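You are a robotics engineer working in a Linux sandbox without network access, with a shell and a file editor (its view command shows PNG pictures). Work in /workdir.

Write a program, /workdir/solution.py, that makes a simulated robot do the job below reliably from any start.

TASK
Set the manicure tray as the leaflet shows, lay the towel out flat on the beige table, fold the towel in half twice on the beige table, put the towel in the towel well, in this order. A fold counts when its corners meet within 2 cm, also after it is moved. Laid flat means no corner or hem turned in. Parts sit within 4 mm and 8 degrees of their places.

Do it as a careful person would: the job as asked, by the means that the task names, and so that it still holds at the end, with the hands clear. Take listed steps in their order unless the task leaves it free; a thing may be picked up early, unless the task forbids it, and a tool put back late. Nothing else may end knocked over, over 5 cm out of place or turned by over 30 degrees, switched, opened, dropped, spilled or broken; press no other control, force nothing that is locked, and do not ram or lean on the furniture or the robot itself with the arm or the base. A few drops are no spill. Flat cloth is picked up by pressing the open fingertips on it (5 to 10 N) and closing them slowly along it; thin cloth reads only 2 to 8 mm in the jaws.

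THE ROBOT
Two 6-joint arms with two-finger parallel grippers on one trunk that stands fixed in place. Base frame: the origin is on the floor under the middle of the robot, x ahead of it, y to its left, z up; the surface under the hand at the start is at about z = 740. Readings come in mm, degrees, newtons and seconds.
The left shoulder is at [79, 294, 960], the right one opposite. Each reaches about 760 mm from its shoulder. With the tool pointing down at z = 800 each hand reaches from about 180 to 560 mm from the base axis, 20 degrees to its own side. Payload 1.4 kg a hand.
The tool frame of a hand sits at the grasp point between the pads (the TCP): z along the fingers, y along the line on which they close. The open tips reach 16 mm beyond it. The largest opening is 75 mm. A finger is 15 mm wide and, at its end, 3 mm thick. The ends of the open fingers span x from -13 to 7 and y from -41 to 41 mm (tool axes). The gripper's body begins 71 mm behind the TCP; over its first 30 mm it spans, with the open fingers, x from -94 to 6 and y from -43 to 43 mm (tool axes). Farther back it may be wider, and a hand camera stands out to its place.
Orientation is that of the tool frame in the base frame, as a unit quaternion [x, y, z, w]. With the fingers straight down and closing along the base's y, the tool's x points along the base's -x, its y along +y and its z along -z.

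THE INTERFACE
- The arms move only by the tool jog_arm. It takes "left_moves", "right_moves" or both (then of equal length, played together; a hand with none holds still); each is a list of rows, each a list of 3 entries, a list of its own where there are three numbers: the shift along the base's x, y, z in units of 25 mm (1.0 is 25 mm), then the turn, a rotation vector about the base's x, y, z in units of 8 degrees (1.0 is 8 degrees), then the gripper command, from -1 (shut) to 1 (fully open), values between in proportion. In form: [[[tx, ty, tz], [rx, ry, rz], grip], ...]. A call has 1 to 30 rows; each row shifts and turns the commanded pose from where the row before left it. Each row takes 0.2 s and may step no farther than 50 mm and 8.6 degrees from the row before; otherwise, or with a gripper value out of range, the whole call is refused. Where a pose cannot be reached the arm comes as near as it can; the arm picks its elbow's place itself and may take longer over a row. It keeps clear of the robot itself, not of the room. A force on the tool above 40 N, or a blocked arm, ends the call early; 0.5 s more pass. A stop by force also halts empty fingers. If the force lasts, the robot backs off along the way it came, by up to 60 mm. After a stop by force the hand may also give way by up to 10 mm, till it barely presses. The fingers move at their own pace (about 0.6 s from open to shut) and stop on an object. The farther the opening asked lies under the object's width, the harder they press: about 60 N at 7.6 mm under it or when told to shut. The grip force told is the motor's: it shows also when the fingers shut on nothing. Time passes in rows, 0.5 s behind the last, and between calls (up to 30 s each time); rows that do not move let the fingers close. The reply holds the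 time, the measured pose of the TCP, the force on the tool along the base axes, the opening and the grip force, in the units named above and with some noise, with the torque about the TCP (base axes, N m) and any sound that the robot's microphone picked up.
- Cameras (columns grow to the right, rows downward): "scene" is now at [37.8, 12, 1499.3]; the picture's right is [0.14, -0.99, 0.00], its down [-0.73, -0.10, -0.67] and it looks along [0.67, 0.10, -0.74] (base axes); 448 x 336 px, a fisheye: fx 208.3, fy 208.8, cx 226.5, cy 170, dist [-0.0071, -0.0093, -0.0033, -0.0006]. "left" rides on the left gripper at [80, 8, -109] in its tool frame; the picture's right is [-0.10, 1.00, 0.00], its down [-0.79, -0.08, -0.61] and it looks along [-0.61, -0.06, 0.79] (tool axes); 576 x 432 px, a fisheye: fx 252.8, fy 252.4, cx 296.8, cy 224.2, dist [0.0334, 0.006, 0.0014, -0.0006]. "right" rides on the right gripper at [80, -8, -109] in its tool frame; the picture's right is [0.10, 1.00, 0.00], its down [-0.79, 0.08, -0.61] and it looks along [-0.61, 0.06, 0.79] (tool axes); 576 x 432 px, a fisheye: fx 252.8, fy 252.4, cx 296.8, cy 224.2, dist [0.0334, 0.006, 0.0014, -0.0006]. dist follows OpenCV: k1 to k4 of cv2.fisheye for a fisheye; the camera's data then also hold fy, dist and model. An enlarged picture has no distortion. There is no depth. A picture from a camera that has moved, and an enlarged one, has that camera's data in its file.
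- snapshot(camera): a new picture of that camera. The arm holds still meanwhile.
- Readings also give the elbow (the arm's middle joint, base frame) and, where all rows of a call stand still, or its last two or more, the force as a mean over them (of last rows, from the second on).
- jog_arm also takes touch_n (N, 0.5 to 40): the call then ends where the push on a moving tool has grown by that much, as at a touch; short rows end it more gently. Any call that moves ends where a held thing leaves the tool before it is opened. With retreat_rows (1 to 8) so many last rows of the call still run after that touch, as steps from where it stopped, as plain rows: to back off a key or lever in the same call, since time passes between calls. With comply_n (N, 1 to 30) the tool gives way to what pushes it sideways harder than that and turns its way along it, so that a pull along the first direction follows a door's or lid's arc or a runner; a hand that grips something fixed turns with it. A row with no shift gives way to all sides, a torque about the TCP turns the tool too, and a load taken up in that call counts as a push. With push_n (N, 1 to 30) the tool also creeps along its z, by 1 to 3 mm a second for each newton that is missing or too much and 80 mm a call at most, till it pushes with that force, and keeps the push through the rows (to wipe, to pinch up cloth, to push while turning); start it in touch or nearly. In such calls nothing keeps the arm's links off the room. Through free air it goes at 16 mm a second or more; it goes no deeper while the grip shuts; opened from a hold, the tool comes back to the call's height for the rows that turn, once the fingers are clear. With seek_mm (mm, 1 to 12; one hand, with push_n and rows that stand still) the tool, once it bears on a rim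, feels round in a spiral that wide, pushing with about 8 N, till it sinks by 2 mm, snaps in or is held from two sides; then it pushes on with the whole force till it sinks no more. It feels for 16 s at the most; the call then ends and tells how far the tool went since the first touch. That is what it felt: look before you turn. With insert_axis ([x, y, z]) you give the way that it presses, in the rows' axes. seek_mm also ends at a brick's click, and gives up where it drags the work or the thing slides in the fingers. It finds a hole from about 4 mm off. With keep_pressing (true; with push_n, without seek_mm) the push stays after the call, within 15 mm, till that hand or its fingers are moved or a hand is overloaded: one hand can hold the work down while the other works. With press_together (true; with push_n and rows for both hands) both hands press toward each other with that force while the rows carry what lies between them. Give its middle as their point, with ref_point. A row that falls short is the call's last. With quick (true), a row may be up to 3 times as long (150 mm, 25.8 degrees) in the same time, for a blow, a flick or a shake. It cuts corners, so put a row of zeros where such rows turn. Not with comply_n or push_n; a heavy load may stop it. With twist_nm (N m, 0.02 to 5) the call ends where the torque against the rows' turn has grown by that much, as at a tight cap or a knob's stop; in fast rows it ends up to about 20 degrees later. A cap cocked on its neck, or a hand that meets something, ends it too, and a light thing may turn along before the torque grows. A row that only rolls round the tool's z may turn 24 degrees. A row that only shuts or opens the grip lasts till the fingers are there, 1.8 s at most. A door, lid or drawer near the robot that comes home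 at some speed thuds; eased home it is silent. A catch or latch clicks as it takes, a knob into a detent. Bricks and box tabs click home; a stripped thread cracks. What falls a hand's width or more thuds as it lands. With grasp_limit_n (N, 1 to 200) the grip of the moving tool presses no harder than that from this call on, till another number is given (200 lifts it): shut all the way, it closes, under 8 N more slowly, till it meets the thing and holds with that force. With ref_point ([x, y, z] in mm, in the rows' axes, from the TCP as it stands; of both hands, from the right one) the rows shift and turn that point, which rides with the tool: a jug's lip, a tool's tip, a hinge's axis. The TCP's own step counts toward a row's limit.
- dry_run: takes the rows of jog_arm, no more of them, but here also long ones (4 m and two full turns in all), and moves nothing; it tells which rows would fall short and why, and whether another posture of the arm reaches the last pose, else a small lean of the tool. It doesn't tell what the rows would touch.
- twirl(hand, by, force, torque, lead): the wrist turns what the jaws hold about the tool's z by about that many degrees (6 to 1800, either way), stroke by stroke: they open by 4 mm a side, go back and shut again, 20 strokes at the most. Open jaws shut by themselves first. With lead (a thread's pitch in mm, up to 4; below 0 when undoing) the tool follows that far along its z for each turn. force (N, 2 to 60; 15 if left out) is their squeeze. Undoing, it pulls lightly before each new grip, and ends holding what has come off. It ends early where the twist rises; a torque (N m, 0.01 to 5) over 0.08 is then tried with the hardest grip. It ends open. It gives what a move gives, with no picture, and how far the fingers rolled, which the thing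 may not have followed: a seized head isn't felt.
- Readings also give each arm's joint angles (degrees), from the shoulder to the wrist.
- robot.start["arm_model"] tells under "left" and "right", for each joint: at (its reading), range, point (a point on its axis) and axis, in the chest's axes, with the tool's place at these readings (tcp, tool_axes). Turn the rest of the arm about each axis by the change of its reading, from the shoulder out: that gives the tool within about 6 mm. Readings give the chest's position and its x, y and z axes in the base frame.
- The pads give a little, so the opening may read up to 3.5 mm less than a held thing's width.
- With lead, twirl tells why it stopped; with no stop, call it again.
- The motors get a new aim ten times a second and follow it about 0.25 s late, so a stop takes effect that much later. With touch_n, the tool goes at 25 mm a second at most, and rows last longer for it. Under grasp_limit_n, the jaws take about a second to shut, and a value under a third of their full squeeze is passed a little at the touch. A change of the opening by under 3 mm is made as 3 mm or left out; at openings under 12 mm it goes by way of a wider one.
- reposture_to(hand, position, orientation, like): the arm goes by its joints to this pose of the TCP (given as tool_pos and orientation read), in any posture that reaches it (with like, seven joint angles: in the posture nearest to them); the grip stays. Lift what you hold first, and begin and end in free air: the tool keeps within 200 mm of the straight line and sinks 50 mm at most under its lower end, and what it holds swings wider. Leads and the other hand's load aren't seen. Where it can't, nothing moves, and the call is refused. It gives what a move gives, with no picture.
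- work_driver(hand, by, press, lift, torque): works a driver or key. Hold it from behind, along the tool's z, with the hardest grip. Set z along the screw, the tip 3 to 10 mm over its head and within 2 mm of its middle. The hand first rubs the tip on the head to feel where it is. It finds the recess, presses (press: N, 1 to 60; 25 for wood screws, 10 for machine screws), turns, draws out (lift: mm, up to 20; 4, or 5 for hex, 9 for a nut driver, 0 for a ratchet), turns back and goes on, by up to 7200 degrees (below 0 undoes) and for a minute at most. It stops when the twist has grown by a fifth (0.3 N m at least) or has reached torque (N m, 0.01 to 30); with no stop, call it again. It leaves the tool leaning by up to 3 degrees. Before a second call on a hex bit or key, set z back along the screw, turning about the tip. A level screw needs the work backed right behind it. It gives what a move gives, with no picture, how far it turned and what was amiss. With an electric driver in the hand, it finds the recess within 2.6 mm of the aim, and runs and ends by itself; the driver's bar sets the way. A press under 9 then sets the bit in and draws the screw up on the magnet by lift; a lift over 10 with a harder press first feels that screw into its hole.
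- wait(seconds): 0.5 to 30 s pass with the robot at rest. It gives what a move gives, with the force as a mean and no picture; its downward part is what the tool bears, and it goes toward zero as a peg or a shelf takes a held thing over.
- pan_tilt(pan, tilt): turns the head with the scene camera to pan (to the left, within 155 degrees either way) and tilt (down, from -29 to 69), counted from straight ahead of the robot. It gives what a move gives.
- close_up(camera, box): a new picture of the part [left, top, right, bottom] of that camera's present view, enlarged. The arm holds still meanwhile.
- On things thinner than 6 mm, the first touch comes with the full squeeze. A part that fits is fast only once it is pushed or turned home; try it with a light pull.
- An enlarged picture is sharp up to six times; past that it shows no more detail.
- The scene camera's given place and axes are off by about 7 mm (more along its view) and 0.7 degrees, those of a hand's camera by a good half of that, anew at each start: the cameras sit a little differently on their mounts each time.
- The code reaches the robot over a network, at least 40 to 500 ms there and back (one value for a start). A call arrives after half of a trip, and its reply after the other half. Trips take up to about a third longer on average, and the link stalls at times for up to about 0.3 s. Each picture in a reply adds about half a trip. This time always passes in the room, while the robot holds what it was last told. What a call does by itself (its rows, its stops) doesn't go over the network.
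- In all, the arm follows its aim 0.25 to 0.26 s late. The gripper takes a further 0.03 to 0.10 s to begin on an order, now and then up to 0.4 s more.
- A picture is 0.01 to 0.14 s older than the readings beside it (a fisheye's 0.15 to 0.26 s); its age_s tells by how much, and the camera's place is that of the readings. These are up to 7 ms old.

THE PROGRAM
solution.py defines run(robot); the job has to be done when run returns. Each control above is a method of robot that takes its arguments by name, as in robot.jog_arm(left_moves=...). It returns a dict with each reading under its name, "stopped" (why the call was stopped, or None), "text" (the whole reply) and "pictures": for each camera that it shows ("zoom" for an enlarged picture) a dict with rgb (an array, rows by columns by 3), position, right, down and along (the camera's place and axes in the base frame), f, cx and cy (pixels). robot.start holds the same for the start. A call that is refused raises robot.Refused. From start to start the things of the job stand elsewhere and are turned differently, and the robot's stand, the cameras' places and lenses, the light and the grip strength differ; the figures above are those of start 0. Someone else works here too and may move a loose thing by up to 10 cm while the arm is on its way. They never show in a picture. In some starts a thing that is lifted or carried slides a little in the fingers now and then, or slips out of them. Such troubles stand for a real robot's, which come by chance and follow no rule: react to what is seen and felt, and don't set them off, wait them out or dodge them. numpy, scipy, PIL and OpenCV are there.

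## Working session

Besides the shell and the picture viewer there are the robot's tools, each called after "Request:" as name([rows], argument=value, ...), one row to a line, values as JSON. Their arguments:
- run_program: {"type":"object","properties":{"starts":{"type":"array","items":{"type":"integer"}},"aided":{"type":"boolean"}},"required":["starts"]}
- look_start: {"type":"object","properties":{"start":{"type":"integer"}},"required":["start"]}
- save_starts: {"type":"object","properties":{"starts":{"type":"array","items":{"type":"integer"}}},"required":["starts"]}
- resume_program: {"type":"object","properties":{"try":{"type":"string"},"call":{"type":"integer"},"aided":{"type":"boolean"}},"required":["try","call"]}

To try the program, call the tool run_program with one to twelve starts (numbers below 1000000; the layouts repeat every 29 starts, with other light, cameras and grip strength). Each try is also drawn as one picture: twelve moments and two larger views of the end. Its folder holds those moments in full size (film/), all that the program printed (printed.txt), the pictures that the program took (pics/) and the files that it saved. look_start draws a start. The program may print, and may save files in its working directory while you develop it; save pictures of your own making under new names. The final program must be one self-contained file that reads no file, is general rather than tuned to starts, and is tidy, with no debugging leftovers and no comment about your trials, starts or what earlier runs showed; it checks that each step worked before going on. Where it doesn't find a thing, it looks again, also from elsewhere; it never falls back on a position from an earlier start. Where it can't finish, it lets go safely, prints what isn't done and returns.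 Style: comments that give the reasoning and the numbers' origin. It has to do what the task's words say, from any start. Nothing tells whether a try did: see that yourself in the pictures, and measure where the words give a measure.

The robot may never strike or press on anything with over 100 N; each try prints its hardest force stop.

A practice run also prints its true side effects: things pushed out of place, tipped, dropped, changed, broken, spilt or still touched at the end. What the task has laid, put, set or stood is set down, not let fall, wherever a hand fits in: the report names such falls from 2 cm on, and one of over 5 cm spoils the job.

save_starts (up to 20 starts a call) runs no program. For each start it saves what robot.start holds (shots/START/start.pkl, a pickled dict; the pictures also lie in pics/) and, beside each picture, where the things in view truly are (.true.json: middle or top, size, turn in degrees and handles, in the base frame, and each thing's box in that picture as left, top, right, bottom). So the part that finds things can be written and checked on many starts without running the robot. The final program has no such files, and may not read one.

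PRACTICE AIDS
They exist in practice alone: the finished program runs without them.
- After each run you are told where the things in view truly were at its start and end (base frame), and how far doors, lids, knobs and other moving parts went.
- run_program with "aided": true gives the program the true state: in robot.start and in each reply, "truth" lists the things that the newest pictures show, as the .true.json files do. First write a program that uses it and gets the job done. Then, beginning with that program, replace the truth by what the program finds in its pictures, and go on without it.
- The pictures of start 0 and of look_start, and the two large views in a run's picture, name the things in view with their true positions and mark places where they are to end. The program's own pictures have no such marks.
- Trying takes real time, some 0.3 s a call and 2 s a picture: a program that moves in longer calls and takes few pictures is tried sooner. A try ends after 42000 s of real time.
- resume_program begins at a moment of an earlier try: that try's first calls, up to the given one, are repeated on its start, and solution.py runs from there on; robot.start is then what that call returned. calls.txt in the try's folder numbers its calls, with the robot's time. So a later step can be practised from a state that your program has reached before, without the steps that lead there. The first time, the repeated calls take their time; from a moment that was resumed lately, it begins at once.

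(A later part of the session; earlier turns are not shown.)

```bash
cd /workdir && cat src/e_arm.py src/f_room.py
```

```text
class Trouble(Exception):
    """A step did not work; the caller looks again and retries, or gives up."""


class NoWay(Trouble):
    """A move was not begun, because no clear way for it was found."""


def between(a, b, t):
    """The pose a fraction t of the way from pose a to pose b."""
    return a[0] + (b[0] - a[0]) * t, rot(rotvec(b[1] @ a[1].T) * t) @ a[1]


def pose_gap(a, b):
    cos = (np.sum(a[1] * b[1]) - 1) / 2
    return np.linalg.norm(b[0] - a[0]), math.degrees(math.acos(max(-1.0, min(1.0, cos))))


def line(poses, step, turn=6.0):
    """Poses along straight lines through the given ones, one for each row of 0.2 s."""
    out = []
    for a, b in zip(poses[:-1], poses[1:]):
        mm, deg = pose_gap(a, b)
        n = int(max(mm / step, deg / turn)) + 1
        out += [between(a, b, (i + 1) / n) for i in range(n)]
    return out


def grip_for(opening):
    return float(np.clip(opening / 37.5 - 1, -1, 1))


# Friction leaves each joint about this many degrees behind its command, and each
# gives way like a spring of so many N m per radian; both were read off the arm.
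FRICTION_LAG = np.array([0.25, 1.1, 0.9, 0.7, 0.85, 0.85])
STIFFNESS = np.array([80.0, 80.0, 80.0, 10.0, 10.0, 10.0])
EMPTY = 1.5                                     # jaws that read less than this hold nothing
TIP = 16.0                                      # the fingertips' reach beyond the TCP
# Corrections of an arm, all found anew from pictures of the tray: six joint zeros, their
# play and their sag (degrees), the shift (mm) and lean (degrees) of the arm's foot, and the
# shift and turn of the camera on its mount. Their usual values, and their spread:
CORRECTION_START = np.r_[np.zeros(6), -0.16, -0.08, -0.03, -0.02, -0.12, -0.08,
                         -0.1, 0.25, 0.35, -0.85, -0.5, 0.0, 0.0, 0.0, 0.0, 0.0, -1.0, np.zeros(6)]
CORRECTION_SPREAD = np.r_[[3.0] * 6, [0.06] * 6, [0.3] * 6, [5.0] * 3, [0.4] * 2, [3.5] * 3, [0.35] * 3]


def corrected_joints(q, lean, fix):
    """True joint angles from those read: each joint sags in step with the weight's lever on it."""
    r = np.radians(q)
    pitch = r[1] + r[2] + r[3]
    lever = np.array([r[0], math.sin(r[1]), math.cos(r[1] + r[2]), math.sin(pitch), math.sin(r[4]) * math.cos(pitch),
                      math.sin(pitch) * math.sin(r[5]) + math.cos(pitch) * math.cos(r[5]) * math.sin(r[4])])
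    return q + fix[:6] + fix[6:12] * lean + fix[12:18] * lever


def footing(hand, fix):
    """Turn and shift that take the arm's own frame to the frame of the table."""
    foot, R = np.array([60.0, 300.0 * SIDE[hand], 900.0]), rx(fix[21]) @ ry(fix[22])
    return R, foot + fix[18:21] - R @ foot


def drive(plans, **options):
    """Plays commanded joint angles and grips, {arm: (commands, grips)}, for one arm or both."""
    arms = list(plans)
    todo = [{arm: (forward(arm.hand, plans[arm][0][k]), float(plans[arm][1][k])) for arm in arms}
            for k in range(len(plans[arms[0]][0]))]
    while todo:
        steps, last = [], {arm: (arm.command, arm.grip) for arm in arms}
        for step in todo:
            # A row may be 50 mm and 8.6 degrees long at the most.
            n = int(max(max(mm / 48.0, deg / 8.3) for mm, deg in (pose_gap(last[arm][0], step[arm][0]) for arm in arms))) + 1
            steps += [{arm: (between(last[arm][0], step[arm][0], (i + 1) / n), step[arm][1]) for arm in arms} for i in range(n)]
            last = step
        count = math.ceil(len(steps) / math.ceil(len(steps) / 30))
        moves = {arm.hand + "_moves": jog_rows(arm.command, [step[arm] for step in steps[:count]]) for arm in arms}
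        reply = arms[0].robot.jog_arm(**moves, **options)
        for arm in arms:
            arm.command, arm.grip = steps[count - 1][arm]
            arm.read(reply)
        why = reply.get("stopped") or next((text for name, text in reply.items() if "out of reach" in name), None)
        if why:
            for arm in arms:
                arm.resume(reply)
            # Cloth that settles in the jaws ends a call just as a thing that falls out does.
            if "left the tool" not in why or min(arm.opening for arm in arms) < EMPTY:
                raise Trouble("the arm stopped: %s" % why)
            count = int(re.search(r"row (\d+)", why).group(1))
        todo = steps[count:]


def allowed(ways):
    """Whether the robot's self-check passes these runs of true joint angles, {arm: joints}."""
    moves = {}
    for arm, joints in ways.items():
        picks = np.linspace(0, len(joints) - 1, min(len(joints), 30)).round().astype(int)
        moves[arm.hand + "_moves"] = jog_rows(arm.command, [(forward(arm.hand, arm.to_reading(joints[k])), arm.grip) for k in picks])
    try:
        return "would meet" not in arm.robot.dry_run(**moves)["text"]
    except arm.robot.Refused:
        return True


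def jog_rows(pose, steps):
    rows = []
    for (p, R), grip in steps:
        rows.append([((p - pose[0]) / 25).tolist(), (np.degrees(rotvec(R @ pose[1].T)) / 8).tolist(), grip])
        pose = p, R
    return rows


class Arm:
    """Moves one arm through true poses, making up for its reading errors and its friction."""

    def __init__(self, robot, hand):
        self.robot, self.hand = robot, hand
        self.set_fix(CORRECTION_START.copy())
        self.grip = 1.0
        self.load = np.zeros((0, 4))            # spheres (tool axes, radius) over what it carries
        self.command = self._read_pose(robot.start)
        self.lead = np.zeros(6)                 # how far the command runs ahead of each joint
        self.read(robot.start)
        view = View(robot.start["pictures"][hand])
        p, R = self.command
        self.mount = R.T @ (view.p - p), R.T @ view.R

    def set_fix(self, fix):
        self.fix, self.foot = fix, footing(self.hand, fix)

    def _read_pose(self, reply):
        return (np.array(reply[self.hand + "_tool_pos"], float),
                Rotation.from_quat(reply[self.hand + "_orientation"]).as_matrix())

    def read(self, reply):
        self.q = inverse(self.hand, *self._read_pose(reply))
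        self.lag = inverse(self.hand, *self.command) - self.q
        self.opening = float(reply[self.hand + "_opening"])
        self.force = np.array(reply[self.hand + "_contact_force"], float)

    def resume(self, reply):
        """After a stop the command is not known; give the present pose as a new one."""
        self.command, self.lead = self._read_pose(reply), np.zeros(6)
        try:
            reply = self.robot.reposture_to(hand=self.hand, position=self.command[0].tolist(),
                                            orientation=list(reply[self.hand + "_orientation"]),
                                            like=list(reply[self.hand + "_joint angles"]))
        except self.robot.Refused:
            pass
        self.read(reply)

    @property
    def lean(self):
        """Which way each joint's play is taken up, from -1 to 1."""
        return np.clip(self.lag / (0.6 * FRICTION_LAG), -1, 1)

    def joints(self):
        return corrected_joints(self.q, self.lean, self.fix)

    def forward(self, q):
        p, axes = forward(self.hand, np.asarray(q))
        return p @ self.foot[0].T + self.foot[1], self.foot[0] @ axes

    def inverse(self, p, axes):
        return inverse(self.hand, (p - self.foot[1]) @ self.foot[0], self.foot[0].T @ axes)

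    def pose(self):
        return self.forward(self.joints())

    def heading(self, p):
        return math.degrees(math.atan2(p[1] - 300.0 * SIDE[self.hand], p[0] - 60.0))

    def camera_in_tool(self, fix=None):
        fix = self.fix if fix is None else fix
        return self.mount[0] + fix[23:26], rot(np.radians(fix[26:29])) @ self.mount[1]

    def to_reading(self, q_true, lean=0.0):
        return q_true - (corrected_joints(q_true, lean, self.fix) - q_true)

    def margin(self, q):
        """Degrees left to the nearest joint limit at true joint angles, less for poses out of reach."""
        return joint_margin(q - self.fix[:6])

    def commands(self, joints, start=None):
        """Commands that lead each joint through true angles by most of its friction lag."""
        out, last = [], self.joints() if start is None else start
        for q in joints:
            moving = np.abs(q - last) > 0.04
            self.lead = np.where(moving, 0.8 * FRICTION_LAG * np.sign(q - last), self.lead)
            last = np.where(moving, q, last)
            out.append(self.to_reading(q, self.lead / FRICTION_LAG) + self.lead)
        return out

    def play(self, joints, opening=None, still=1, **options):
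        commands = self.commands(joints)
        commands += commands[-1:] * still
        drive({self: (commands, [self.grip if opening is None else grip_for(opening)] * len(commands))}, **options)

    def solve(self, poses):
        joints = self.inverse(*map(np.array, zip(*poses)))
        if self.margin(joints).min() < -2:
            raise NoWay("a pose on the way is out of reach")
        return list(joints)

    def through(self, poses, step=25.0, turn=6.0, opening=None, still=1, **options):
        """Straight lines from where the tool is through true poses; step is mm a row."""
        self.play(self.solve(line([self.pose()] + list(poses), step, turn)), opening, still, **options)

    def curve(self, corners, step=35.0, start=None):
        """Joint angles on straight lines in joint space, easing in and out."""
        joints, last = [], self.joints() if start is None else start
        for q in corners:
            mm, deg = pose_gap(forward(self.hand, last), forward(self.hand, q))
            n = int(1.3 * max(mm / step, deg / 7.0, np.abs(q - last).max() / 8.0)) + 1
            joints += [last + (q - last) * (k - 0.08 * math.sin(2 * math.pi * k)) for k in np.arange(1, n + 1) / n]
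            last = q
        return joints

    def swing(self, corners, opening=None, step=35.0):
        self.play(self.curve(corners, step), opening)

    def settle(self, p, R, mm=0.8, tries=5):
        """Brings the tool at rest to a true pose in free air, joint by joint."""
        want = self.solve([(p, R)])[0]
        for _ in range(tries):
            far, deg = pose_gap(self.pose(), (p, R))
            if far < mm and deg < 0.6 * mm:
                break
            miss = want - self.joints()
            # A joint that is already pulled the right way needs only the missing
            # angle; one that has to turn back must cross its dead band first.
            pulled = self.lag * np.sign(miss) > 0.6 * FRICTION_LAG
            lead = np.where(pulled, self.lag, 0.8 * FRICTION_LAG * np.sign(miss))
            there = np.abs(miss) < np.array([0.05, 0.05, 0.06, 0.12, 0.15, 0.25])
            self.lead = np.where(there, 0.7 * self.lag, lead)
            drive({self: ([self.q + np.where(there, 0.0, miss) + self.lead] * 2, [self.grip] * 2)})
        return pose_gap(self.pose(), (p, R))[0]

    def pressing(self, force):
        """How far each joint's command must run ahead to push with this force at the fingertips."""
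        q = self.joints()
        p, R = self.forward(q + np.vstack([np.zeros(6), 0.01 * np.eye(6)]))
        tips = p + R[..., 2] * TIP
        torque = (tips[1:] - tips[0]) @ np.asarray(force, float) / math.radians(0.01) / 1000
        return np.degrees(torque / STIFFNESS)

    def jaws(self, opening, rows=2, **options):
        """Sets the opening in mm while the arm holds still."""
        self.grip = grip_for(opening)
        still = [[[0, 0, 0], [0, 0, 0], self.grip]] * rows
        self.read(self.robot.jog_arm(**{self.hand + "_moves": still}, **options))
        return self.opening

    def _placed(self, pic):
        view = View(pic)
        p, R = self.pose()
        mount_p, mount_R = self.camera_in_tool()
        view.p, view.R = p + R @ mount_p, R @ mount_R
        return view

    def look(self):
        """A picture from the hand's camera, with the camera's corrected place."""
        return self._placed(self.robot.snapshot(camera=self.hand)["pictures"][self.hand])

    def look_closely(self, view, points, border=12):
        """An enlarged picture of the part of a view that holds these points."""
        box = box_around(view, points, border, 96)
        return self._placed(self.robot.close_up(camera=self.hand, box=box)["pictures"]["zoom"])


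def box_around(view, points, border, least):
    """A square box inside the picture; least is the side at which enlarging stays sharp."""
    px = view.project(points)
    low, high = px.min(0), px.max(0)
    size = np.array(view.rgb.shape[1::-1], float)
    half = min(max((high - low).max() / 2 + border, least / 2), size.min() / 2 - 1)
    middle = np.clip((low + high) / 2, half, size - half - 1)
    return [int(round(v)) for v in np.r_[middle - half, middle + half]]


def hand_shape():
    """Spheres (x, y, z, radius; tool axes) over the shut gripper, and how each moves as it opens.

    A finger is a wedge: its back edge slants to x = -94 and it thickens from 3 to 33 mm."""
    spheres = []
    for z, back in ((16, -9), (8, -14), (-1, -21), (-10, -30), (-19, -40), (-28, -52), (-37, -70), (-46, -94), (-57, -94)):
        for x in np.linspace(back, 6, int((6 - back) / 13) + 2):
            spheres += [(x, side * y, z, 0, side) for y in (0, 3 + 0.4 * (16 - z)) for side in (-0.5, 0.5)]
    spheres = [(x, 2 * y, z, r, side) for x, y, z, r, side in spheres]
    spheres += [(x, y, -73, 14, 0) for x in (-82, -56, -30, -6) for y in (-33, -11, 11, 33)]       # rail
    spheres += [(-44, 0, z, 31, 0) for z in (-100, -130, -160)] + [(-82, 0, -100, 18, 0)]          # motors
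    spheres += [(x, 0, -124, 12, 0) for x in (10, 35, 60)] + [(88, y, -120, 17, 0) for y in (-8, 8)]  # camera
    return np.array(spheres, float)


HAND_SHAPE = hand_shape()


def arm_shapes(arm, joints, opening):
    """Spheres over the hand, what it carries and the links, for each set of joint angles.

    The centres come twice: where they truly are, and where the robot reads them to be."""
    own = np.vstack([HAND_SHAPE[:, :3] + HAND_SHAPE[:, 4:] * [0, opening, 0], arm.load[:, :3]])
    both = np.array([joints, np.subtract(joints, arm.fix[:6])])
    p, R, (shoulder, elbow, joint, wrist, outward) = forward(arm.hand, both, links=True)
    links = [wrist + 35 * outward, wrist + 62 * outward, joint, joint + 45 * outward, (shoulder + 2 * elbow) / 3]
    links += [elbow + t * (joint - elbow) for t in (0.0, 0.2, 0.4, 0.6, 0.8)]
    centres = np.concatenate([own @ np.swapaxes(R, -1, -2) + p[..., None, :], np.stack(links, -2)], -2)
    centres[0] = centres[0] @ arm.foot[0].T + arm.foot[1]
    return centres, np.r_[HAND_SHAPE[:, 3], arm.load[:, 3], 36, 36, 44, 36, 44, 52, 48, 44, 42, 42]


def gaps_to(solids, centres, radii):
    gaps, middles = np.full(len(centres), 999.0), centres[:, :len(HAND_SHAPE)].mean(1)
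    for solid in solids:
        # The whole hand lies within 170 mm of its middle; farther things can only meet the links.
        near = solid.distance(middles) < 230
        gaps = np.minimum(gaps, (solid.distance(centres[:, -10:]) - radii[-10:]).min(1))
        if near.any():
            gaps[near] = np.minimum(gaps[near], (solid.distance(centres[near]) - radii).min(1))
    return gaps


def gaps_between(shapes, other):
    """Gaps from many postures of one arm to one of the other, less 10 mm for their sway.

    The robot's self-check keeps a hand some 20 to 30 mm farther off the other arm's links."""
    def coarse(centres, radii):
        # Every fifth of the fingers' points will do for this.
        some = (radii > 0) | (np.arange(len(radii)) % 5 == 0)
        return centres[..., some, :], (radii + np.r_[np.zeros(len(radii) - 10), [16] * 5, [26] * 5])[some]

    (own, radii), (far, far_radii) = coarse(*shapes), coarse(*other)
    apart = [(spatial.distance.cdist(a.reshape(-1, 3), b) - far_radii).min(1) for a, b in zip(own, far)]
    return (np.min(apart, 0).reshape(-1, len(radii)) - radii).min(1) - 10


class Solid:
    """A box, or a cylinder about its own z, that the arms keep clear of."""

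    def __init__(self, centre, R, half, cylinder=False):
        self.centre, self.R, self.half, self.cylinder = np.array(centre, float), R, np.array(half, float), cylinder

    def distance(self, points):
        d = np.abs((points - self.centre) @ self.R)
        if self.cylinder:
            d = np.stack([np.hypot(d[..., 0], d[..., 1]) - self.half[0], d[..., 2] - self.half[2]], -1)
        else:
            d = d - self.half
        return np.linalg.norm(np.maximum(d, 0), axis=-1) + np.minimum(d.max(-1), 0)


def upright_box(low, high):
    return Solid((np.array(low) + high) / 2, np.eye(3), (np.array(high) - low) / 2)


class Room:
    """What stands around the arms, and ways between it."""

    def __init__(self, arms):
        self.arms = arms
        self.solids = {}
        self.caution = 0.0
        # The robot's own beam, mast and arm feet, as far as its self-check keeps an arm off them.
        self.body = [upright_box([-100, -440, 745], [163, 440, 856]), Solid([10, 0, 1200], np.eye(3), [63, 63, 400], True)]
        self.body += [Solid([60, 300 * side, 920], np.eye(3), [60, 60, 75], True) for side in SIDE.values()]

    @contextlib.contextmanager
    def careful(self, mm):
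        """Meanwhile every gap counts as so much less; for ways that the self-check has refused."""
        self.caution = mm
        try:
            yield
        finally:
            self.caution = 0.0

    def other_arm(self, arm):
        other = next(a for a in self.arms.values() if a is not arm)
        centres, radii = arm_shapes(other, [other.joints()], other.opening)
        return centres[:, 0], radii

    def gaps(self, arm, joints, opening, skip=()):
        """For each set of joint angles the least distance to anything, the other arm included."""
        gaps, shapes = self.gaps_to_things(arm, joints, opening, skip)
        return np.minimum(gaps, gaps_between(shapes, self.other_arm(arm)) - self.caution)

    def gaps_to_things(self, arm, joints, opening, skip=()):
        (centres, read), radii = shapes = arm_shapes(arm, joints, opening)
        # The fingertips have to work near the table, so there the gap counts from their
        # own level: it is only asked that the rest of the hand stays higher up.
        slack = np.zeros(len(radii))
        slack[:len(HAND_SHAPE)] = np.clip(HAND_SHAPE[:, 2] + 40, 0, 56) * 0.5
        slack[len(HAND_SHAPE):len(HAND_SHAPE) + len(arm.load)] = 30
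        # The self-check goes by the joints' readings, not by their true angles.
        return np.min([(centres[..., 2] - radii + slack).min(1) - TABLE_Z,
                       gaps_to([solid for name, solid in self.solids.items() if name not in skip], centres, radii) - self.caution / 3,
                       gaps_to(self.body, centres, radii) + 12, gaps_to(self.body, read, radii) - 4 - self.caution], 0), shapes

    def route(self, arm, goal, opening, start=None, skip=(), keep=25.0):
        """Corners in joint space of a short way to goal that keeps so many mm off things.

        The shortest way through a set of likely and random postures is tried leg by leg."""
        start = arm.joints() if start is None else start
        ends = self.gaps(arm, [start, goal], opening, skip)
        ends_p = arm.forward([start, goal])[0]

        def clear(joints):
            away = np.linalg.norm(arm.forward(joints)[0][:, None] - ends_p, axis=2)
            need = np.minimum(keep, (np.minimum(ends, 12.0) - 3.0 + 0.1 * away).min(1))
            return self.gaps(arm, joints, opening, skip) >= need

        def raised(q, mm):
            p, R = arm.forward(q)
            for lean in (0, 15, 30):
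                heading = rz(arm.heading(p))
                up = arm.inverse(p + mm * UP, heading @ ry(-lean) @ heading.T @ R)
                if arm.margin(up) > 2:
                    return up
            return q

        if clear(arm.curve([goal], 25.0, start)).all():
            return [goal]
        rng = np.random.default_rng(0)
        vias = [raised(q, mm) for q in (start, (start + goal) / 2, goal) for mm in (40, 90, 160)]
        vias += [np.array([q[0], -10, -5, -20, 0, q[5]]) for q in (start, goal)]
        vias += [start + (goal - start) * rng.uniform() + rng.normal(0, 0.3 + k / 70, 6) * [20, 20, 20, 25, 20, 40]
                 - [0, 12, 0, 0, 0, 0] for k in range(90)]
        vias += [arm.inverse(p + rng.normal(0, 50, 3) + 50 * UP, R) for p, R in map(arm.forward, (start, goal)) for _ in range(25)]
        vias = np.array(vias)[arm.margin(np.array(vias)) > 2]
        nodes = np.vstack([start, goal, vias[clear(vias)]])
        cost = spatial.distance.squareform(spatial.distance.pdist(nodes * [1, 1, 1, 0.6, 0.6, 0.3]) + 8.0)
        tried = set()
        for _ in range(60):
            before = csgraph.dijkstra(cost, indices=1, return_predecessors=True)[1]
            if before[0] < 0:
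                break
            way = [0]
            while way[-1] != 1:
                way.append(before[way[-1]])
            for a, b in zip(way[:-1], way[1:]):
                if (a, b) not in tried and not clear(arm.curve([nodes[b]], 25.0, nodes[a])).all():
                    cost[a, b] = cost[b, a] = 0.0
                    break
                tried.add((a, b))
            else:
                return list(nodes[way[1:]])
        if keep < 25:
            raise NoWay("no clear way for the %s arm" % arm.hand)
        first, last = (self.way_out(arm, q, opening, skip) for q in (start, goal))
        return first[1:] + self.route(arm, last[-1], opening, first[-1], skip, 12.0) + last[-2::-1]

    def way_out(self, arm, q, opening, skip):
        """Small steps out of a tight place, each to where the arm is freest."""
        rng, way, gap = np.random.default_rng(0), [q], self.gaps(arm, [q], opening, skip)[0]
        for _ in range(14):
            tries = np.array([t for t in way[-1] + rng.normal(0, 1, (60, 6)) * [1.2, 1.5, 2, 3, 3, 4] if arm.margin(t) > 0] or way[-1:])
            gaps = self.gaps(arm, tries, opening, skip)
            if gap > 50 or gaps.max() <= gap:
                break
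            way, gap = way + [tries[gaps.argmax()]], gaps.max()
        return way

    def travel(self, arm, goal, opening=None, step=35.0, skip=(), then=()):
        """Goes to goal on a way that the self-check passes, as it must the joint angles that then follow."""
        for caution in (0.0, 12.0, 30.0):
            with self.careful(caution):
                corners = self.route(arm, goal, max(arm.opening, opening or 0.0), skip=skip)
            if allowed({arm: arm.curve(corners, step) + list(then)}):
                return arm.swing(corners, opening, step)
        raise NoWay("the %s arm would meet the robot itself" % arm.hand)
```

```bash
cd /workdir && cat src/g_rig.py
```

```text
def tray_pose(place):
    """Axes and origin of the tray from its x, y and turn."""
    return rz(place[2]), np.array([place[0], place[1], TABLE_Z])


def fit_tray(view, place, filled=(), search=0.0):
    R, p = tray_pose(place)
    fit = TrayFit(view, view.R.T @ R, view.R.T @ (p - view.p), filled)
    return (fit.search(search) if search else fit).refine()


def tray_place(fit):
    """The x, y and turn of the tray that a fit stands for."""
    R, p = fit.view.R @ fit.R, fit.view.p + fit.view.R @ fit.t
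    return np.array([p[0], p[1], math.degrees(math.atan2(R[1, 0], R[0, 0]))])


class Plan:
    """A picture redrawn from straight above, true for things at height z."""

    def __init__(self, view, low, high, z, mm=1.0):
        self.low, self.mm = np.array(low, float), mm
        x, y = np.meshgrid(np.arange(low[0], high[0], mm), np.arange(low[1], high[1], mm))
        self.xy = np.dstack([x, y])
        px = view.project(np.dstack([x, y, np.full_like(x, z)]))
        self.seen = view.inside(px)
        self.rgb = cv2.remap(view.rgb, px.astype(np.float32), None, cv2.INTER_LINEAR)

    def to_mm(self, px):
        return self.low + np.asarray(px, float) * self.mm

    def to_px(self, xy):
        return (np.asarray(xy, float)[..., :2] - self.low) / self.mm


class Rig:
    """Both arms and the head camera, brought to one frame by pictures of the tray."""

    def __init__(self, robot):
        self.robot = robot
        self.arms = {hand: Arm(robot, hand) for hand in SIDE}
        self.head_fix = np.zeros(3), np.eye(3)
        self.tray = None
        self.wide = None
        self.room = Room(self.arms)
        self.front = self.side = None

    def rest_joints(self, hand):
        """Raised and drawn back, where the arm hides nothing from the head camera."""
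        return np.array([0.0, -45.0, 5.0, -35.0, 0.0, 0.0])

    def _head_view(self, pic):
        view = View(pic)
        view.p, view.R = view.p + view.R @ self.head_fix[0], view.R @ self.head_fix[1]
        return view

    def overview(self):
        self.wide = self._head_view(self.robot.snapshot(camera="scene")["pictures"]["scene"])
        return self.wide

    def close_view(self, points, border=4):
        box = box_around(self.wide, points, border, 74)
        return self._head_view(self.robot.close_up(camera="scene", box=box)["pictures"]["zoom"])

    def table_colour(self):
        """Log colour of the bare table: the commonest colour in front of the robot."""
        plan = Plan(self.wide, (270, -600), (600, 400), TABLE_Z, 6.0)
        colours = log_colour(plan.rgb[plan.seen])
        chroma = colours[:, :2] - colours[:, 1:]
        near = np.linalg.norm(chroma[::10, None] - chroma[None], axis=2) < 0.05
        return np.median(colours[near[near.sum(1).argmax()]], 0)

    def tray_corners(self, place=None):
        R, p = tray_pose(self.tray if place is None else place)
        return np.array([[a * TRAY_HALF[0], b * TRAY_HALF[1], TRAY_TOP]
                         for a, b in ((-1, -1), (1, -1), (1, 1), (-1, 1))]) @ R.T + p

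    def find_tray(self, filled=()):
        """Finds the tray anywhere on the table from the head; returns its fit."""
        self.overview()
        plan = Plan(self.wide, (150, -500), (800, 450), TABLE_Z + TRAY_TOP, 4.0)
        c = log_colour(plan.rgb) - self.table_colour()
        # Wood is 0.33 warmer than the table; everything else here is cooler or far redder.
        wood = (np.abs(warmth(c) - 0.42) < 0.25) & (np.abs(c[..., 0] - c[..., 1] - 0.15) < 0.2)
        wood = wood.astype(np.float32)
        grid = np.dstack(np.meshgrid(np.arange(-55, 56), np.arange(-55, 56))) * plan.mm
        best = -1e9
        for turn in range(0, 180, 3):
            beyond = (np.abs(grid @ rz(turn)[:2, :2]) - TRAY_HALF).max(2)
            score = cv2.filter2D(wood, -1, (beyond < 0) - 1.0 * ((beyond > 4) & (beyond < 24)))
            if score.max() > best:
                best = score.max()
                place = np.r_[plan.to_mm(np.unravel_index(score.argmax(), score.shape)[::-1]), turn]
        view = self.close_view(self.tray_corners(place))
        fits = [fit_tray(view, place + [0, 0, flip + d], filled).refine((14, 9, 6, 4, 3, 2, 2))
                for flip in (0, 180) for d in (-3, 0, 3)]
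        fit = max(fits, key=lambda f: f.count)
        if fit.share < 0.55 or fit.count < 180:
            raise Trouble("the tray is not in view")
        return fit

    def find_table(self):
        """Finds the table's front and left edges, and with them the wall and the window sill.

        The wall stands 15 mm behind the left edge; the sill juts out by 50 mm."""
        view = self.close_view(np.array([[150.0, 100.0, TABLE_Z], [150.0, 620.0, TABLE_Z], [750.0, 620.0, TABLE_Z]]))
        plan = Plan(view, (120, 120), (700, 660), TABLE_Z, 2.0)
        c = cv2.GaussianBlur(log_colour(plan.rgb), (0, 0), 0.8)
        x, y = plan.xy[0, :, 0], plan.xy[:, 0, 1]
        # The grey wall is about 0.25 cooler than the table.
        cooler = np.median(warmth(c[:-8, x > 300]) - warmth(c[8:, x > 300]), 1) * (y[4:-4] > 340)
        if cooler.max() < 0.08:
            raise Trouble("the table's edge is not in view")
        self.side = float(y[4:-4][cooler > 0.9 * cooler.max()].mean()) - 4
        # In front, the table's rim is the last step from dark to light; beyond it only shadows vary.
        light = c[y < self.side - 20].mean(2)
        lighter = np.percentile(light[:, 6:] - light[:, :-6], 35, axis=0) * (x[3:-3] < 340)
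        peaks = (lighter == ndimage.maximum_filter1d(lighter, 7)) & (lighter > min(0.15, 0.9 * lighter.max()))
        self.front = float(x[3:-3][peaks].max())
        self.room.solids["wall"] = upright_box([-600, self.side + 12, 0], [1500, self.side + 500, 2500])
        self.room.solids["sill"] = upright_box([-600, self.side - 38, 985], [self.front + 200, self.side + 500, 1035])

    def set_tray(self, place):
        self.tray = place
        R, p = tray_pose(place)
        self.room.solids["tray"] = Solid(p, R, np.r_[TRAY_HALF, TRAY_TOP])

    def survey_poses(self, hand):
        """Varied poses, well above everything, from which the hand camera sees the tray."""
        rng, side, found = np.random.default_rng(0), SIDE[hand], []
        for _ in range(900):
            p = np.array([rng.uniform(230, 480), self.tray[1] + side * rng.uniform(-40, 260), rng.uniform(915, 960)])
            heading = math.degrees(math.atan2(p[1] - 300 * side, p[0] - 60))
            R = tool_R(heading, rng.uniform(-15, 30), rng.uniform(-20, 20)) @ rz(rng.uniform(-90, 90))
            mount_p, mount_R = self.arms[hand].mount
            eye = p + R @ mount_p
            seen = (self.tray_corners() - eye) @ R @ mount_R
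            # In the camera's axes the gripper hides what lies below the picture's middle.
            across, down = np.degrees(np.arctan2(seen[:, :2], seen[:, 2:])).T
            if (joint_margin(inverse(hand, p, R)) > 6 and eye[2] > 960 and max(eye[1], p[1], (p - R @ TCP_FROM_WRIST)[1]) < 300 and np.abs(across).max() < 62
                    and down.min() > -52 and down.mean() < -8):
                found.append(inverse(hand, p, R))
        found = [q for q, gap in zip(found, self.room.gaps(self.arms[hand], found, 75.0) if found else ()) if gap > 35]
        if len(found) < 12:
            raise Trouble("the tray cannot be seen from the %s hand" % hand)
        found, chosen = np.array(found), [0]
        scaled = found / found.std(0)
        while len(chosen) < 12:
            chosen.append(int(np.linalg.norm(scaled[:, None] - scaled[chosen], axis=2).min(1).argmax()))
        tour, left = [self.arms[hand].joints()], [found[i] for i in chosen]
        while left:
            tour.append(left.pop(int(np.argmin([np.linalg.norm(q - tour[-1]) for q in left]))))
        return tour[1:]

    def _solve(self, samples):
        """Least squares for the tray's place and both arms' corrections."""
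        hands, n = list(SIDE), len(CORRECTION_START)

        def misfit(x):
            tray_R, tray_p = tray_pose(x[:3])
            out = [(x[:3] - self.tray) / [15.0, 15.0, 1.5]]
            fixes = {hand: x[3 + i * n:3 + (i + 1) * n] for i, hand in enumerate(hands)}
            feet = {hand: footing(hand, fixes[hand]) for hand in hands}
            out += [(fix - CORRECTION_START) / CORRECTION_SPREAD for fix in fixes.values()]
            for hand, q, lean, fit_R, fit_t in samples:
                p, R = forward(hand, corrected_joints(q, lean, fixes[hand]))
                foot_R, foot_t = feet[hand]
                p, R = foot_R @ p + foot_t, foot_R @ R
                mount_p, mount_R = self.arms[hand].camera_in_tool(fixes[hand])
                seen_R = tray_R @ fit_R.T @ mount_R.T
                seen_p = tray_p - tray_R @ fit_R.T @ fit_t - seen_R @ mount_p
                # One picture tells the tool's pose to about 0.6 mm and 0.12 degrees.
                turn = seen_R @ R.T
                out += [(p - seen_p) / 0.6, np.degrees((turn - turn.T)[[2, 0, 1], [1, 2, 0]] / 2) / 0.12]
            return np.concatenate(out)

        start = np.concatenate([self.tray] + [self.arms[hand].fix for hand in hands])
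        result = optimize.least_squares(misfit, start, loss="soft_l1", f_scale=2.0, max_nfev=25, x_scale="jac")
        self.tray = result.x[:3]
        for i, hand in enumerate(hands):
            self.arms[hand].set_fix(result.x[3 + i * n:3 + (i + 1) * n])
        return 0.6 * np.linalg.norm(result.fun[3 + 2 * n:].reshape(-1, 6)[:, :3], axis=1)

    def _fix_head(self, fit):
        """Shifts and turns the head camera on its mount so that it sees the tray where it is."""
        view = fit.view
        R, p = tray_pose(self.tray)
        given_R, given_t = view.R.T @ R, view.R.T @ (p - view.p)
        turn = rotvec(fit.R @ given_R.T)
        seen = np.r_[fit.t - rot(turn) @ given_t, turn]
        # The mount is off by about 7 mm and 0.7 degrees; edges err together, hence the 0.1.
        prior = np.diag([1 / 7.0 ** 2] * 3 + [1 / 0.012 ** 2] * 3)
        d = np.linalg.solve(0.1 * fit.info + prior, 0.1 * fit.info @ seen)
        shift, turn = -rot(d[3:]).T @ d[:3], rot(d[3:]).T
        self.head_fix = self.head_fix[0] + self.head_fix[1] @ shift, self.head_fix[1] @ turn

    def go_rest(self, hand):
        if np.abs(self.arms[hand].joints() - self.rest_joints(hand)).max() > 5:
            self.room.travel(self.arms[hand], self.rest_joints(hand), step=45.0)

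    def rest_both(self):
        """The right arm goes first, as it may pen the left one in at the wall; else the other way round."""
        try:
            self.go_rest("right")
        except Trouble:
            self.go_rest("left")
            self.go_rest("right")
        self.go_rest("left")

    def calibrate(self):
        self.robot.pan_tilt(pan=0, tilt=60)
        self.rest_both()
        for _ in range(3):
            before = self.tray = tray_place(self.find_tray())
            samples = []
            for hand, arm in self.arms.items():
                for q in self.survey_poses(hand):
                    try:
                        self.room.travel(arm, q)
                    except Trouble:
                        continue
                    arm.jaws(75, rows=2)
                    fit = fit_tray(arm.look(), before, search=7.0)
                    if fit.share > 0.65 and fit.count > 170:
                        samples.append((hand, arm.q, arm.lean, fit.R, fit.t))
                self.go_rest(hand)
            fit = self.find_tray()
            moved = np.abs(wrap(tray_place(fit) - before)) > [3.0, 3.0, 0.7]
            enough = all(sum(s[0] == hand for s in samples) >= 6 for hand in SIDE)
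            if enough and not moved.any():
                misses = self._solve(samples)
                self.samples = samples
                self._fix_head(fit)
                print("DBG calib", len(samples), np.round(misses, 1), self.tray, before)
                self.overview()
                self.set_tray(self.tray)
                self.find_table()
                return
        raise Trouble("the cameras could not be set against the tray")
```

```bash
cd /workdir && cat src/m_cloth.py
```

```text
CLOTH_Z = TABLE_Z + 4.0                         # the top of one layer
LAYER = 3.0                                     # one layer's thickness under a finger
HOLD = np.array([0.0, 0.0, 13.0])               # where pinched cloth leaves the fingers (tool axes)


def at(xy, z):
    return np.array([xy[0], xy[1], z], float)


def direction(v):
    return np.degrees(np.arctan2(v[..., 1], v[..., 0]))


def left_of(v):
    return np.array([-v[1], v[0]])


def nearness(gaps):
    """Cost of coming near things; under 6 mm it outweighs all else."""
    return 0.04 * np.clip(25 - gaps, 0, None) ** 2 + 1000 * (gaps < 6)


def strain(arm, joints):
    """Cost of coming near the joints' limits."""
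    return 0.15 * np.clip(10 - arm.margin(np.asarray(joints)), 0, None) ** 2


class Pinch:
    """Where the hand stands as it closes on cloth.

    On a heap (no layers given) both fingers close on xy. At a hem the inner finger
    pins the layers at xy while the outer one sweeps along the table and pushes them up."""

    def __init__(self, xy, inward, yaw, pitch, opening, layers):
        self.xy, self.inward, self.opening, self.layers = np.array(xy[:2]), inward, opening, layers
        self.yaw, self.R, self.edge = yaw, tool_R(yaw, pitch), np.clip(0.6 * pitch - 3, -9, 6)
        self.cost = self.askew = 0.0

    def pose(self, width):
        width = max(width, 5.0 + 2 * LAYER * self.layers)
        turn = rot(np.cross(self.inward, UP) * math.asin(LAYER * self.layers / width))
        middle = at(self.xy, TABLE_Z + LAYER * max(self.layers, 1)) - turn @ self.inward * width / 2 * (self.layers > 0)
        return middle - turn @ self.R @ [self.edge, 0, TIP], turn @ self.R

    def hover(self):
        p, R = self.pose(self.opening)
        return p + 45 * UP, R

    def closing(self, inward):
        """The direction of the tool's y once the cloth is turned to run along inward."""
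        return self.yaw + 90 + direction(inward) - direction(self.inward) + self.askew


class Postures:
    """Ways for an arm to hold cloth at about one point, with their costs."""

    def __init__(self, points, axes, joints, gaps, cost=None, shapes=None):
        self.points, self.axes, self.joints, self.gaps, self.cost, self.shapes = points, axes, joints, gaps, cost, shapes


class Carriage:
    """The postures in which an arm can hold cloth along a way, and the best run through them."""

    PITCH, ROLL, SPIN = combinations([-20, -10, 0, 12, 25, 38, 50, 62, 75, 90], [-40, -25, -12, 0, 12, 25, 40], range(-108, 109, 18))
    # Where the hand has no room, the cloth may be held this far off the way.
    DODGES = np.array([[0, 0, 0], [0, 15, 8], [0, -15, 0], [0, 0, 25], [-30, 10, 0], [0, 15, 45], [-60, 15, 10], [0, 0, 75]], float)

    def __init__(self, room, arm, points, closing, level):
        self.layers = [Postures(points[:1], arm.pose()[1][None], arm.joints()[None], room.gaps_to_things(arm, [arm.joints()], 10.0)[0])]
        for k, point in enumerate(points[1:], 1):
            R = tool_R(arm.heading(point), self.PITCH, self.ROLL) @ rz(self.SPIN)
            # Jaws that end turned against the cloth, or slanting, leave it twisted.
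            late = (k / (len(points) - 1)) ** 4
            awkward = late * level * (0.03 * np.degrees(np.arcsin(R[:, 2, 1])) ** 2 + 30 * (1 + R[:, 2, 2]))
            if closing is not None:
                awkward += late * 0.02 * wrap(direction(R[..., 1]) - closing) ** 2
            found = []
            for dodge in self.DODGES:
                joints = arm.inverse(point + dodge - R @ HOLD, R)
                # Only postures that the arm can get to from the last point are worth testing.
                some = (arm.margin(joints) > 3) & (spatial.distance.cdist(joints, self.layers[-1].joints, "chebyshev").min(1) < 45)
                if some.any():
                    gaps, (centres, radii) = room.gaps_to_things(arm, joints[some], 10.0)
                    cost = awkward[some] + strain(arm, joints[some]) + nearness(gaps) + (0.4 + 0.6 * late) * np.linalg.norm(dodge)
                    best = np.argsort(cost)[:400]
                    found.append((np.tile(point + dodge, (len(best), 1)), R[some][best], joints[some][best], gaps[best],
                                  cost[best], centres[:, best].swapaxes(0, 1)))
                    if cost.min() < 25 + 0.7 * np.linalg.norm(dodge):
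                        break
            if not found:
                raise NoWay("the cloth cannot be carried so far")
            *columns, centres = map(np.concatenate, zip(*found))
            self.layers.append(Postures(*columns, (centres.swapaxes(0, 1), radii)))
        self.keys = self.shapes = None

    def choose(self, others=None, caution=0.0):
        """Picks tool axes that change little and keep clear of the other arm's shapes."""
        best, backs = np.zeros(1), []
        for k, (last, layer) in enumerate(zip(self.layers, self.layers[1:])):
            turn = np.arccos(np.clip((layer.axes.reshape(-1, 9) @ last.axes.reshape(-1, 9).T - 1) / 2, -1, 1))
            # The camera, 150 mm from the cloth, must not swing farther than there is room at both ends.
            swing = np.clip(150 * turn - np.clip(layer.gaps[:, None], 8, None) - np.clip(last.gaps, 8, None), 0, None)
            total = (best + 0.008 * np.degrees(turn) ** 2 + 0.05 * swing ** 2
                     + 0.002 * spatial.distance.cdist(layer.joints, last.joints, "sqeuclidean"))
            best = total.min(1) + layer.cost + (nearness(gaps_between(layer.shapes, others[k]) - caution) if others else 0)
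            backs.append(total.argmin(1))
        k, self.keys, self.shapes = best.argmin(), [], []
        for layer, back in zip(self.layers[:0:-1], backs[::-1]):
            self.keys.insert(0, (layer.points[k], layer.axes[k]))
            self.shapes.insert(0, (layer.shapes[0][:, k], layer.shapes[1]))
            k = back[k]
        self.keys.insert(0, (self.layers[0].points[0], self.layers[0].axes[0]))


class ClothHands:
    """Pinching, carrying and letting go of cloth with one hand or both."""

    def __init__(self, rig):
        self.rig, self.room = rig, rig.room
        self.held = {}                          # the pinch of each arm that holds cloth

    def pinches(self, arm, xy, inward, opening, layers=0, give=40, end=None, beside=None):
        """The ways to pinch at xy, closing within give degrees of inward, the best first.

        With end, (place, inward), the wrist must also have room to turn the cloth that way;
        beside are the shapes of the other arm where that is to come."""
        found = []
        for off, sense, pitch in zip(*combinations(range(-give, give + 1, 10), (-90, 90), (-30, -20, -10, 0, 10, 20, 30, 38, 44, 49))):
            way = rz(off) @ at(inward, 0)
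            pinch = Pinch(xy, way, direction(way) + sense, pitch, opening, layers)
            pinch.askew, pinch.cost = off, 16 * (off / max(give, 1)) ** 2 + 0.012 * pitch ** 2 * (1.5 if pitch < 0 else 1)
            if end:
                pinch.cost += min(0.1 * max(abs(wrap(pinch.closing(end[1]) - 90 - arm.heading(end[0]))) - 95, 0) ** 2, 120)
            found.append(pinch)
        costs = np.array([pinch.cost for pinch in found])
        for width, poses in ((opening, [p.hover() for p in found]), (opening, [p.pose(opening) for p in found]),
                             (10.0, [p.pose(10.0) for p in found])):
            joints = arm.inverse(*map(np.array, zip(*poses)))
            costs[arm.margin(joints) < 2] = np.inf
            some = costs < 300
            if some.any():
                gaps, shapes = self.room.gaps_to_things(arm, joints[some], width)
                for other in [self.room.other_arm(arm)] + [beside] * (beside is not None):
                    gaps = np.minimum(gaps, gaps_between(shapes, other))
                costs[some] += (nearness(gaps) + strain(arm, joints[some])) / 3
        for pinch, cost in zip(found, costs):
            pinch.cost = cost
        return [found[k] for k in np.argsort(costs) if costs[k] < 300]

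    def take(self, arm, xy, inward, opening, layers=0, give=40, end=None, beside=None, check=None):
        """Pinches the cloth; jaws that stay empty try again, wider and deeper."""
        for more in (0.0, 7.0, 14.0):
            ways = self.pinches(arm, xy + inward * more * (layers > 0), inward, min(opening + more, 75.0), layers, give, end, beside)
            for pinch in ways[:2] + ways[3::4][:4]:
                try:
                    down = [arm.inverse(*pinch.pose(mm)) for mm in (pinch.opening, 10.0)]
                    self.room.travel(arm, arm.inverse(*pinch.hover()), pinch.opening, then=down)
                    break
                except NoWay:
                    continue
            else:
                raise Trouble("the %s hand cannot get at the cloth" % arm.hand)
            if check and not more:
                check(arm)
            self.held[arm] = pinch
            if self.pinch(arm, pinch) > EMPTY + 0.5:
                return pinch
            self.let_go({arm: np.zeros(2)}, 30.0)
        raise Trouble("the %s hand got no cloth" % arm.hand)

    def pinch(self, arm, pinch, force=6.0):
        """Presses the open tips on the cloth and closes them slowly; returns what the jaws read."""
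        p, R = pinch.pose(pinch.opening)
        arm.through([(p + 12 * UP, R)], step=12.0)
        arm.settle(p + 12 * UP, R, mm=1.5, tries=2)
        way = arm.commands(arm.solve(line([arm.pose(), (p, R)], 4.0)))
        push = arm.pressing([0, 0, -force])
        widths = list(np.arange(pinch.opening - 4, 4, -4.0)) + [0.0] * 3
        closing = arm.commands(arm.solve([pinch.pose(mm) for mm in widths]), arm.inverse(p, R))
        try:
            drive({arm: (way + [way[-1] + push * k for k in (0.5, 1, 1)] + [q + push for q in closing],
                         [grip_for(mm) for mm in [pinch.opening] * (3 + len(way)) + widths])}, grasp_limit_n=200)
        except Trouble:
            if arm.opening >= EMPTY:
                raise
        return arm.opening

    def holding(self, arm):
        p, R = arm.pose()
        return p + R @ HOLD

    def plan_carry(self, ways, spacing, step, inward, level):
        """True joint angles for each row, {arm: joints}, that take the cloth along its ways."""
        points = {arm: np.vstack([self.holding(arm), way]) for arm, way in ways.items()}
        length = np.max([np.linalg.norm(np.diff(p, axis=0), axis=1) for p in points.values()], 0)
        marks = np.concatenate([[0.0]] + [k + np.linspace(0, 1, int(mm / spacing) + 2)[1:] for k, mm in enumerate(length)])
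        runs = {arm: Carriage(self.room, arm, np.array([np.interp(marks, np.arange(len(p)), c) for c in p.T]).T,
                              None if inward is None else self.held[arm].closing(inward[arm]), level) for arm, p in points.items()}
        first, second = list(runs.values())[0], list(runs.values())[-1]
        if first is second:
            first.choose([self.room.other_arm(*ways)] * len(marks), self.room.caution)
        else:
            # Each arm in turn makes the best of where the other has chosen to be.
            second.choose()
            for one, other in ((first, second), (second, first)) * 2:
                one.choose(other.shapes, self.room.caution)
        keys = {arm: run.keys for arm, run in runs.items()}
        rows = np.max([[max(mm / step, deg / 6.0, 0.5) for mm, deg in map(pose_gap, way[:-1], way[1:])] for way in keys.values()], 0)
        ends = np.r_[0, np.cumsum(rows)]
        # Speed rises over the first three rows and falls over the last three, so that the cloth swings little.
        count = int(ends[-1]) + 4
        speed = np.minimum(1, np.minimum(np.arange(count) + 1, count - np.arange(count)) / 4)
        times = np.interp(np.cumsum(speed) / speed.sum() * ends[-1], ends, np.arange(len(ends)))
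        poses = {arm: [between(way[k], way[k + 1], t - k) for t in times for k in [min(int(t), len(way) - 2)]] for arm, way in keys.items()}
        return {arm: arm.solve([(p - R @ HOLD, R) for p, R in way]) for arm, way in poses.items()}

    def carry(self, ways, step=20.0, inward=None, level=False, still=2):
        """Takes the held cloth through points, {arm: points}, the hands in step with each other.

        With inward, {arm: direction}, the hands turn the cloth so; with level they end upright."""
        for caution, spacing in ((0.0, 65.0), (10.0, 40.0), (24.0, 28.0)):
            with self.room.careful(caution):
                joints = self.plan_carry(ways, spacing, step, inward, level)
            gaps = [self.room.gaps_to_things(arm, [arm.joints()] + way, 10.0)[0] for arm, way in joints.items()]
            if all(g.min() > min(g[0], 6.0) - 5 for g in gaps) and allowed(joints):
                break
        else:
            raise NoWay("no clear way to carry the cloth")
        commands = {arm: arm.commands(way) for arm, way in joints.items()}
        drive({arm: (way + way[-1:] * still, [arm.grip] * (len(way) + still)) for arm, way in commands.items()})
        if min(arm.opening for arm in ways) < EMPTY:
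            raise Trouble("the cloth slipped out")

    def let_go(self, ways, opening=50.0, wipe=30.0):
        """Opens with the inner finger at rest, then wipes the hem outward and rises; {arm: outward}."""
        plans = {}
        for arm, outward in ways.items():
            p, R = arm.pose()
            out = at(outward, 0)
            spread = (opening - arm.opening) / 2 * abs(R[:, 1] @ out)
            offsets = [out * spread * t for t in (0.2, 0.5, 0.8, 1, 1)] + [out * (spread + wipe * t) + 8 * UP for t in (0, 0.33, 0.66, 1)]
            offsets += [offsets[-1] + mm * UP for mm in (10, 25, 45)]
            joints = [arm.joints()]
            least = min(self.room.gaps(arm, joints, opening)[0] - 1, 12.0)
            for d in offsets:
                # Where a thing or a joint's limit is in the way, the hand only rises.
                here = arm.forward(joints[-1])[0]
                for q in (arm.inverse(p + d, R), arm.inverse(at(here, p[2] + d[2]), R), joints[-1]):
                    if arm.margin(q) > 0 and self.room.gaps(arm, [q], opening)[0] > least:
                        break
                joints.append(q)
            widths = arm.opening + (opening - arm.opening) * np.minimum(1, np.arange(1, len(joints)) / 3.5)
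            plans[arm] = arm.commands(joints[1:]), [grip_for(mm) for mm in widths]
            self.held.pop(arm, None)
        drive(plans)
```

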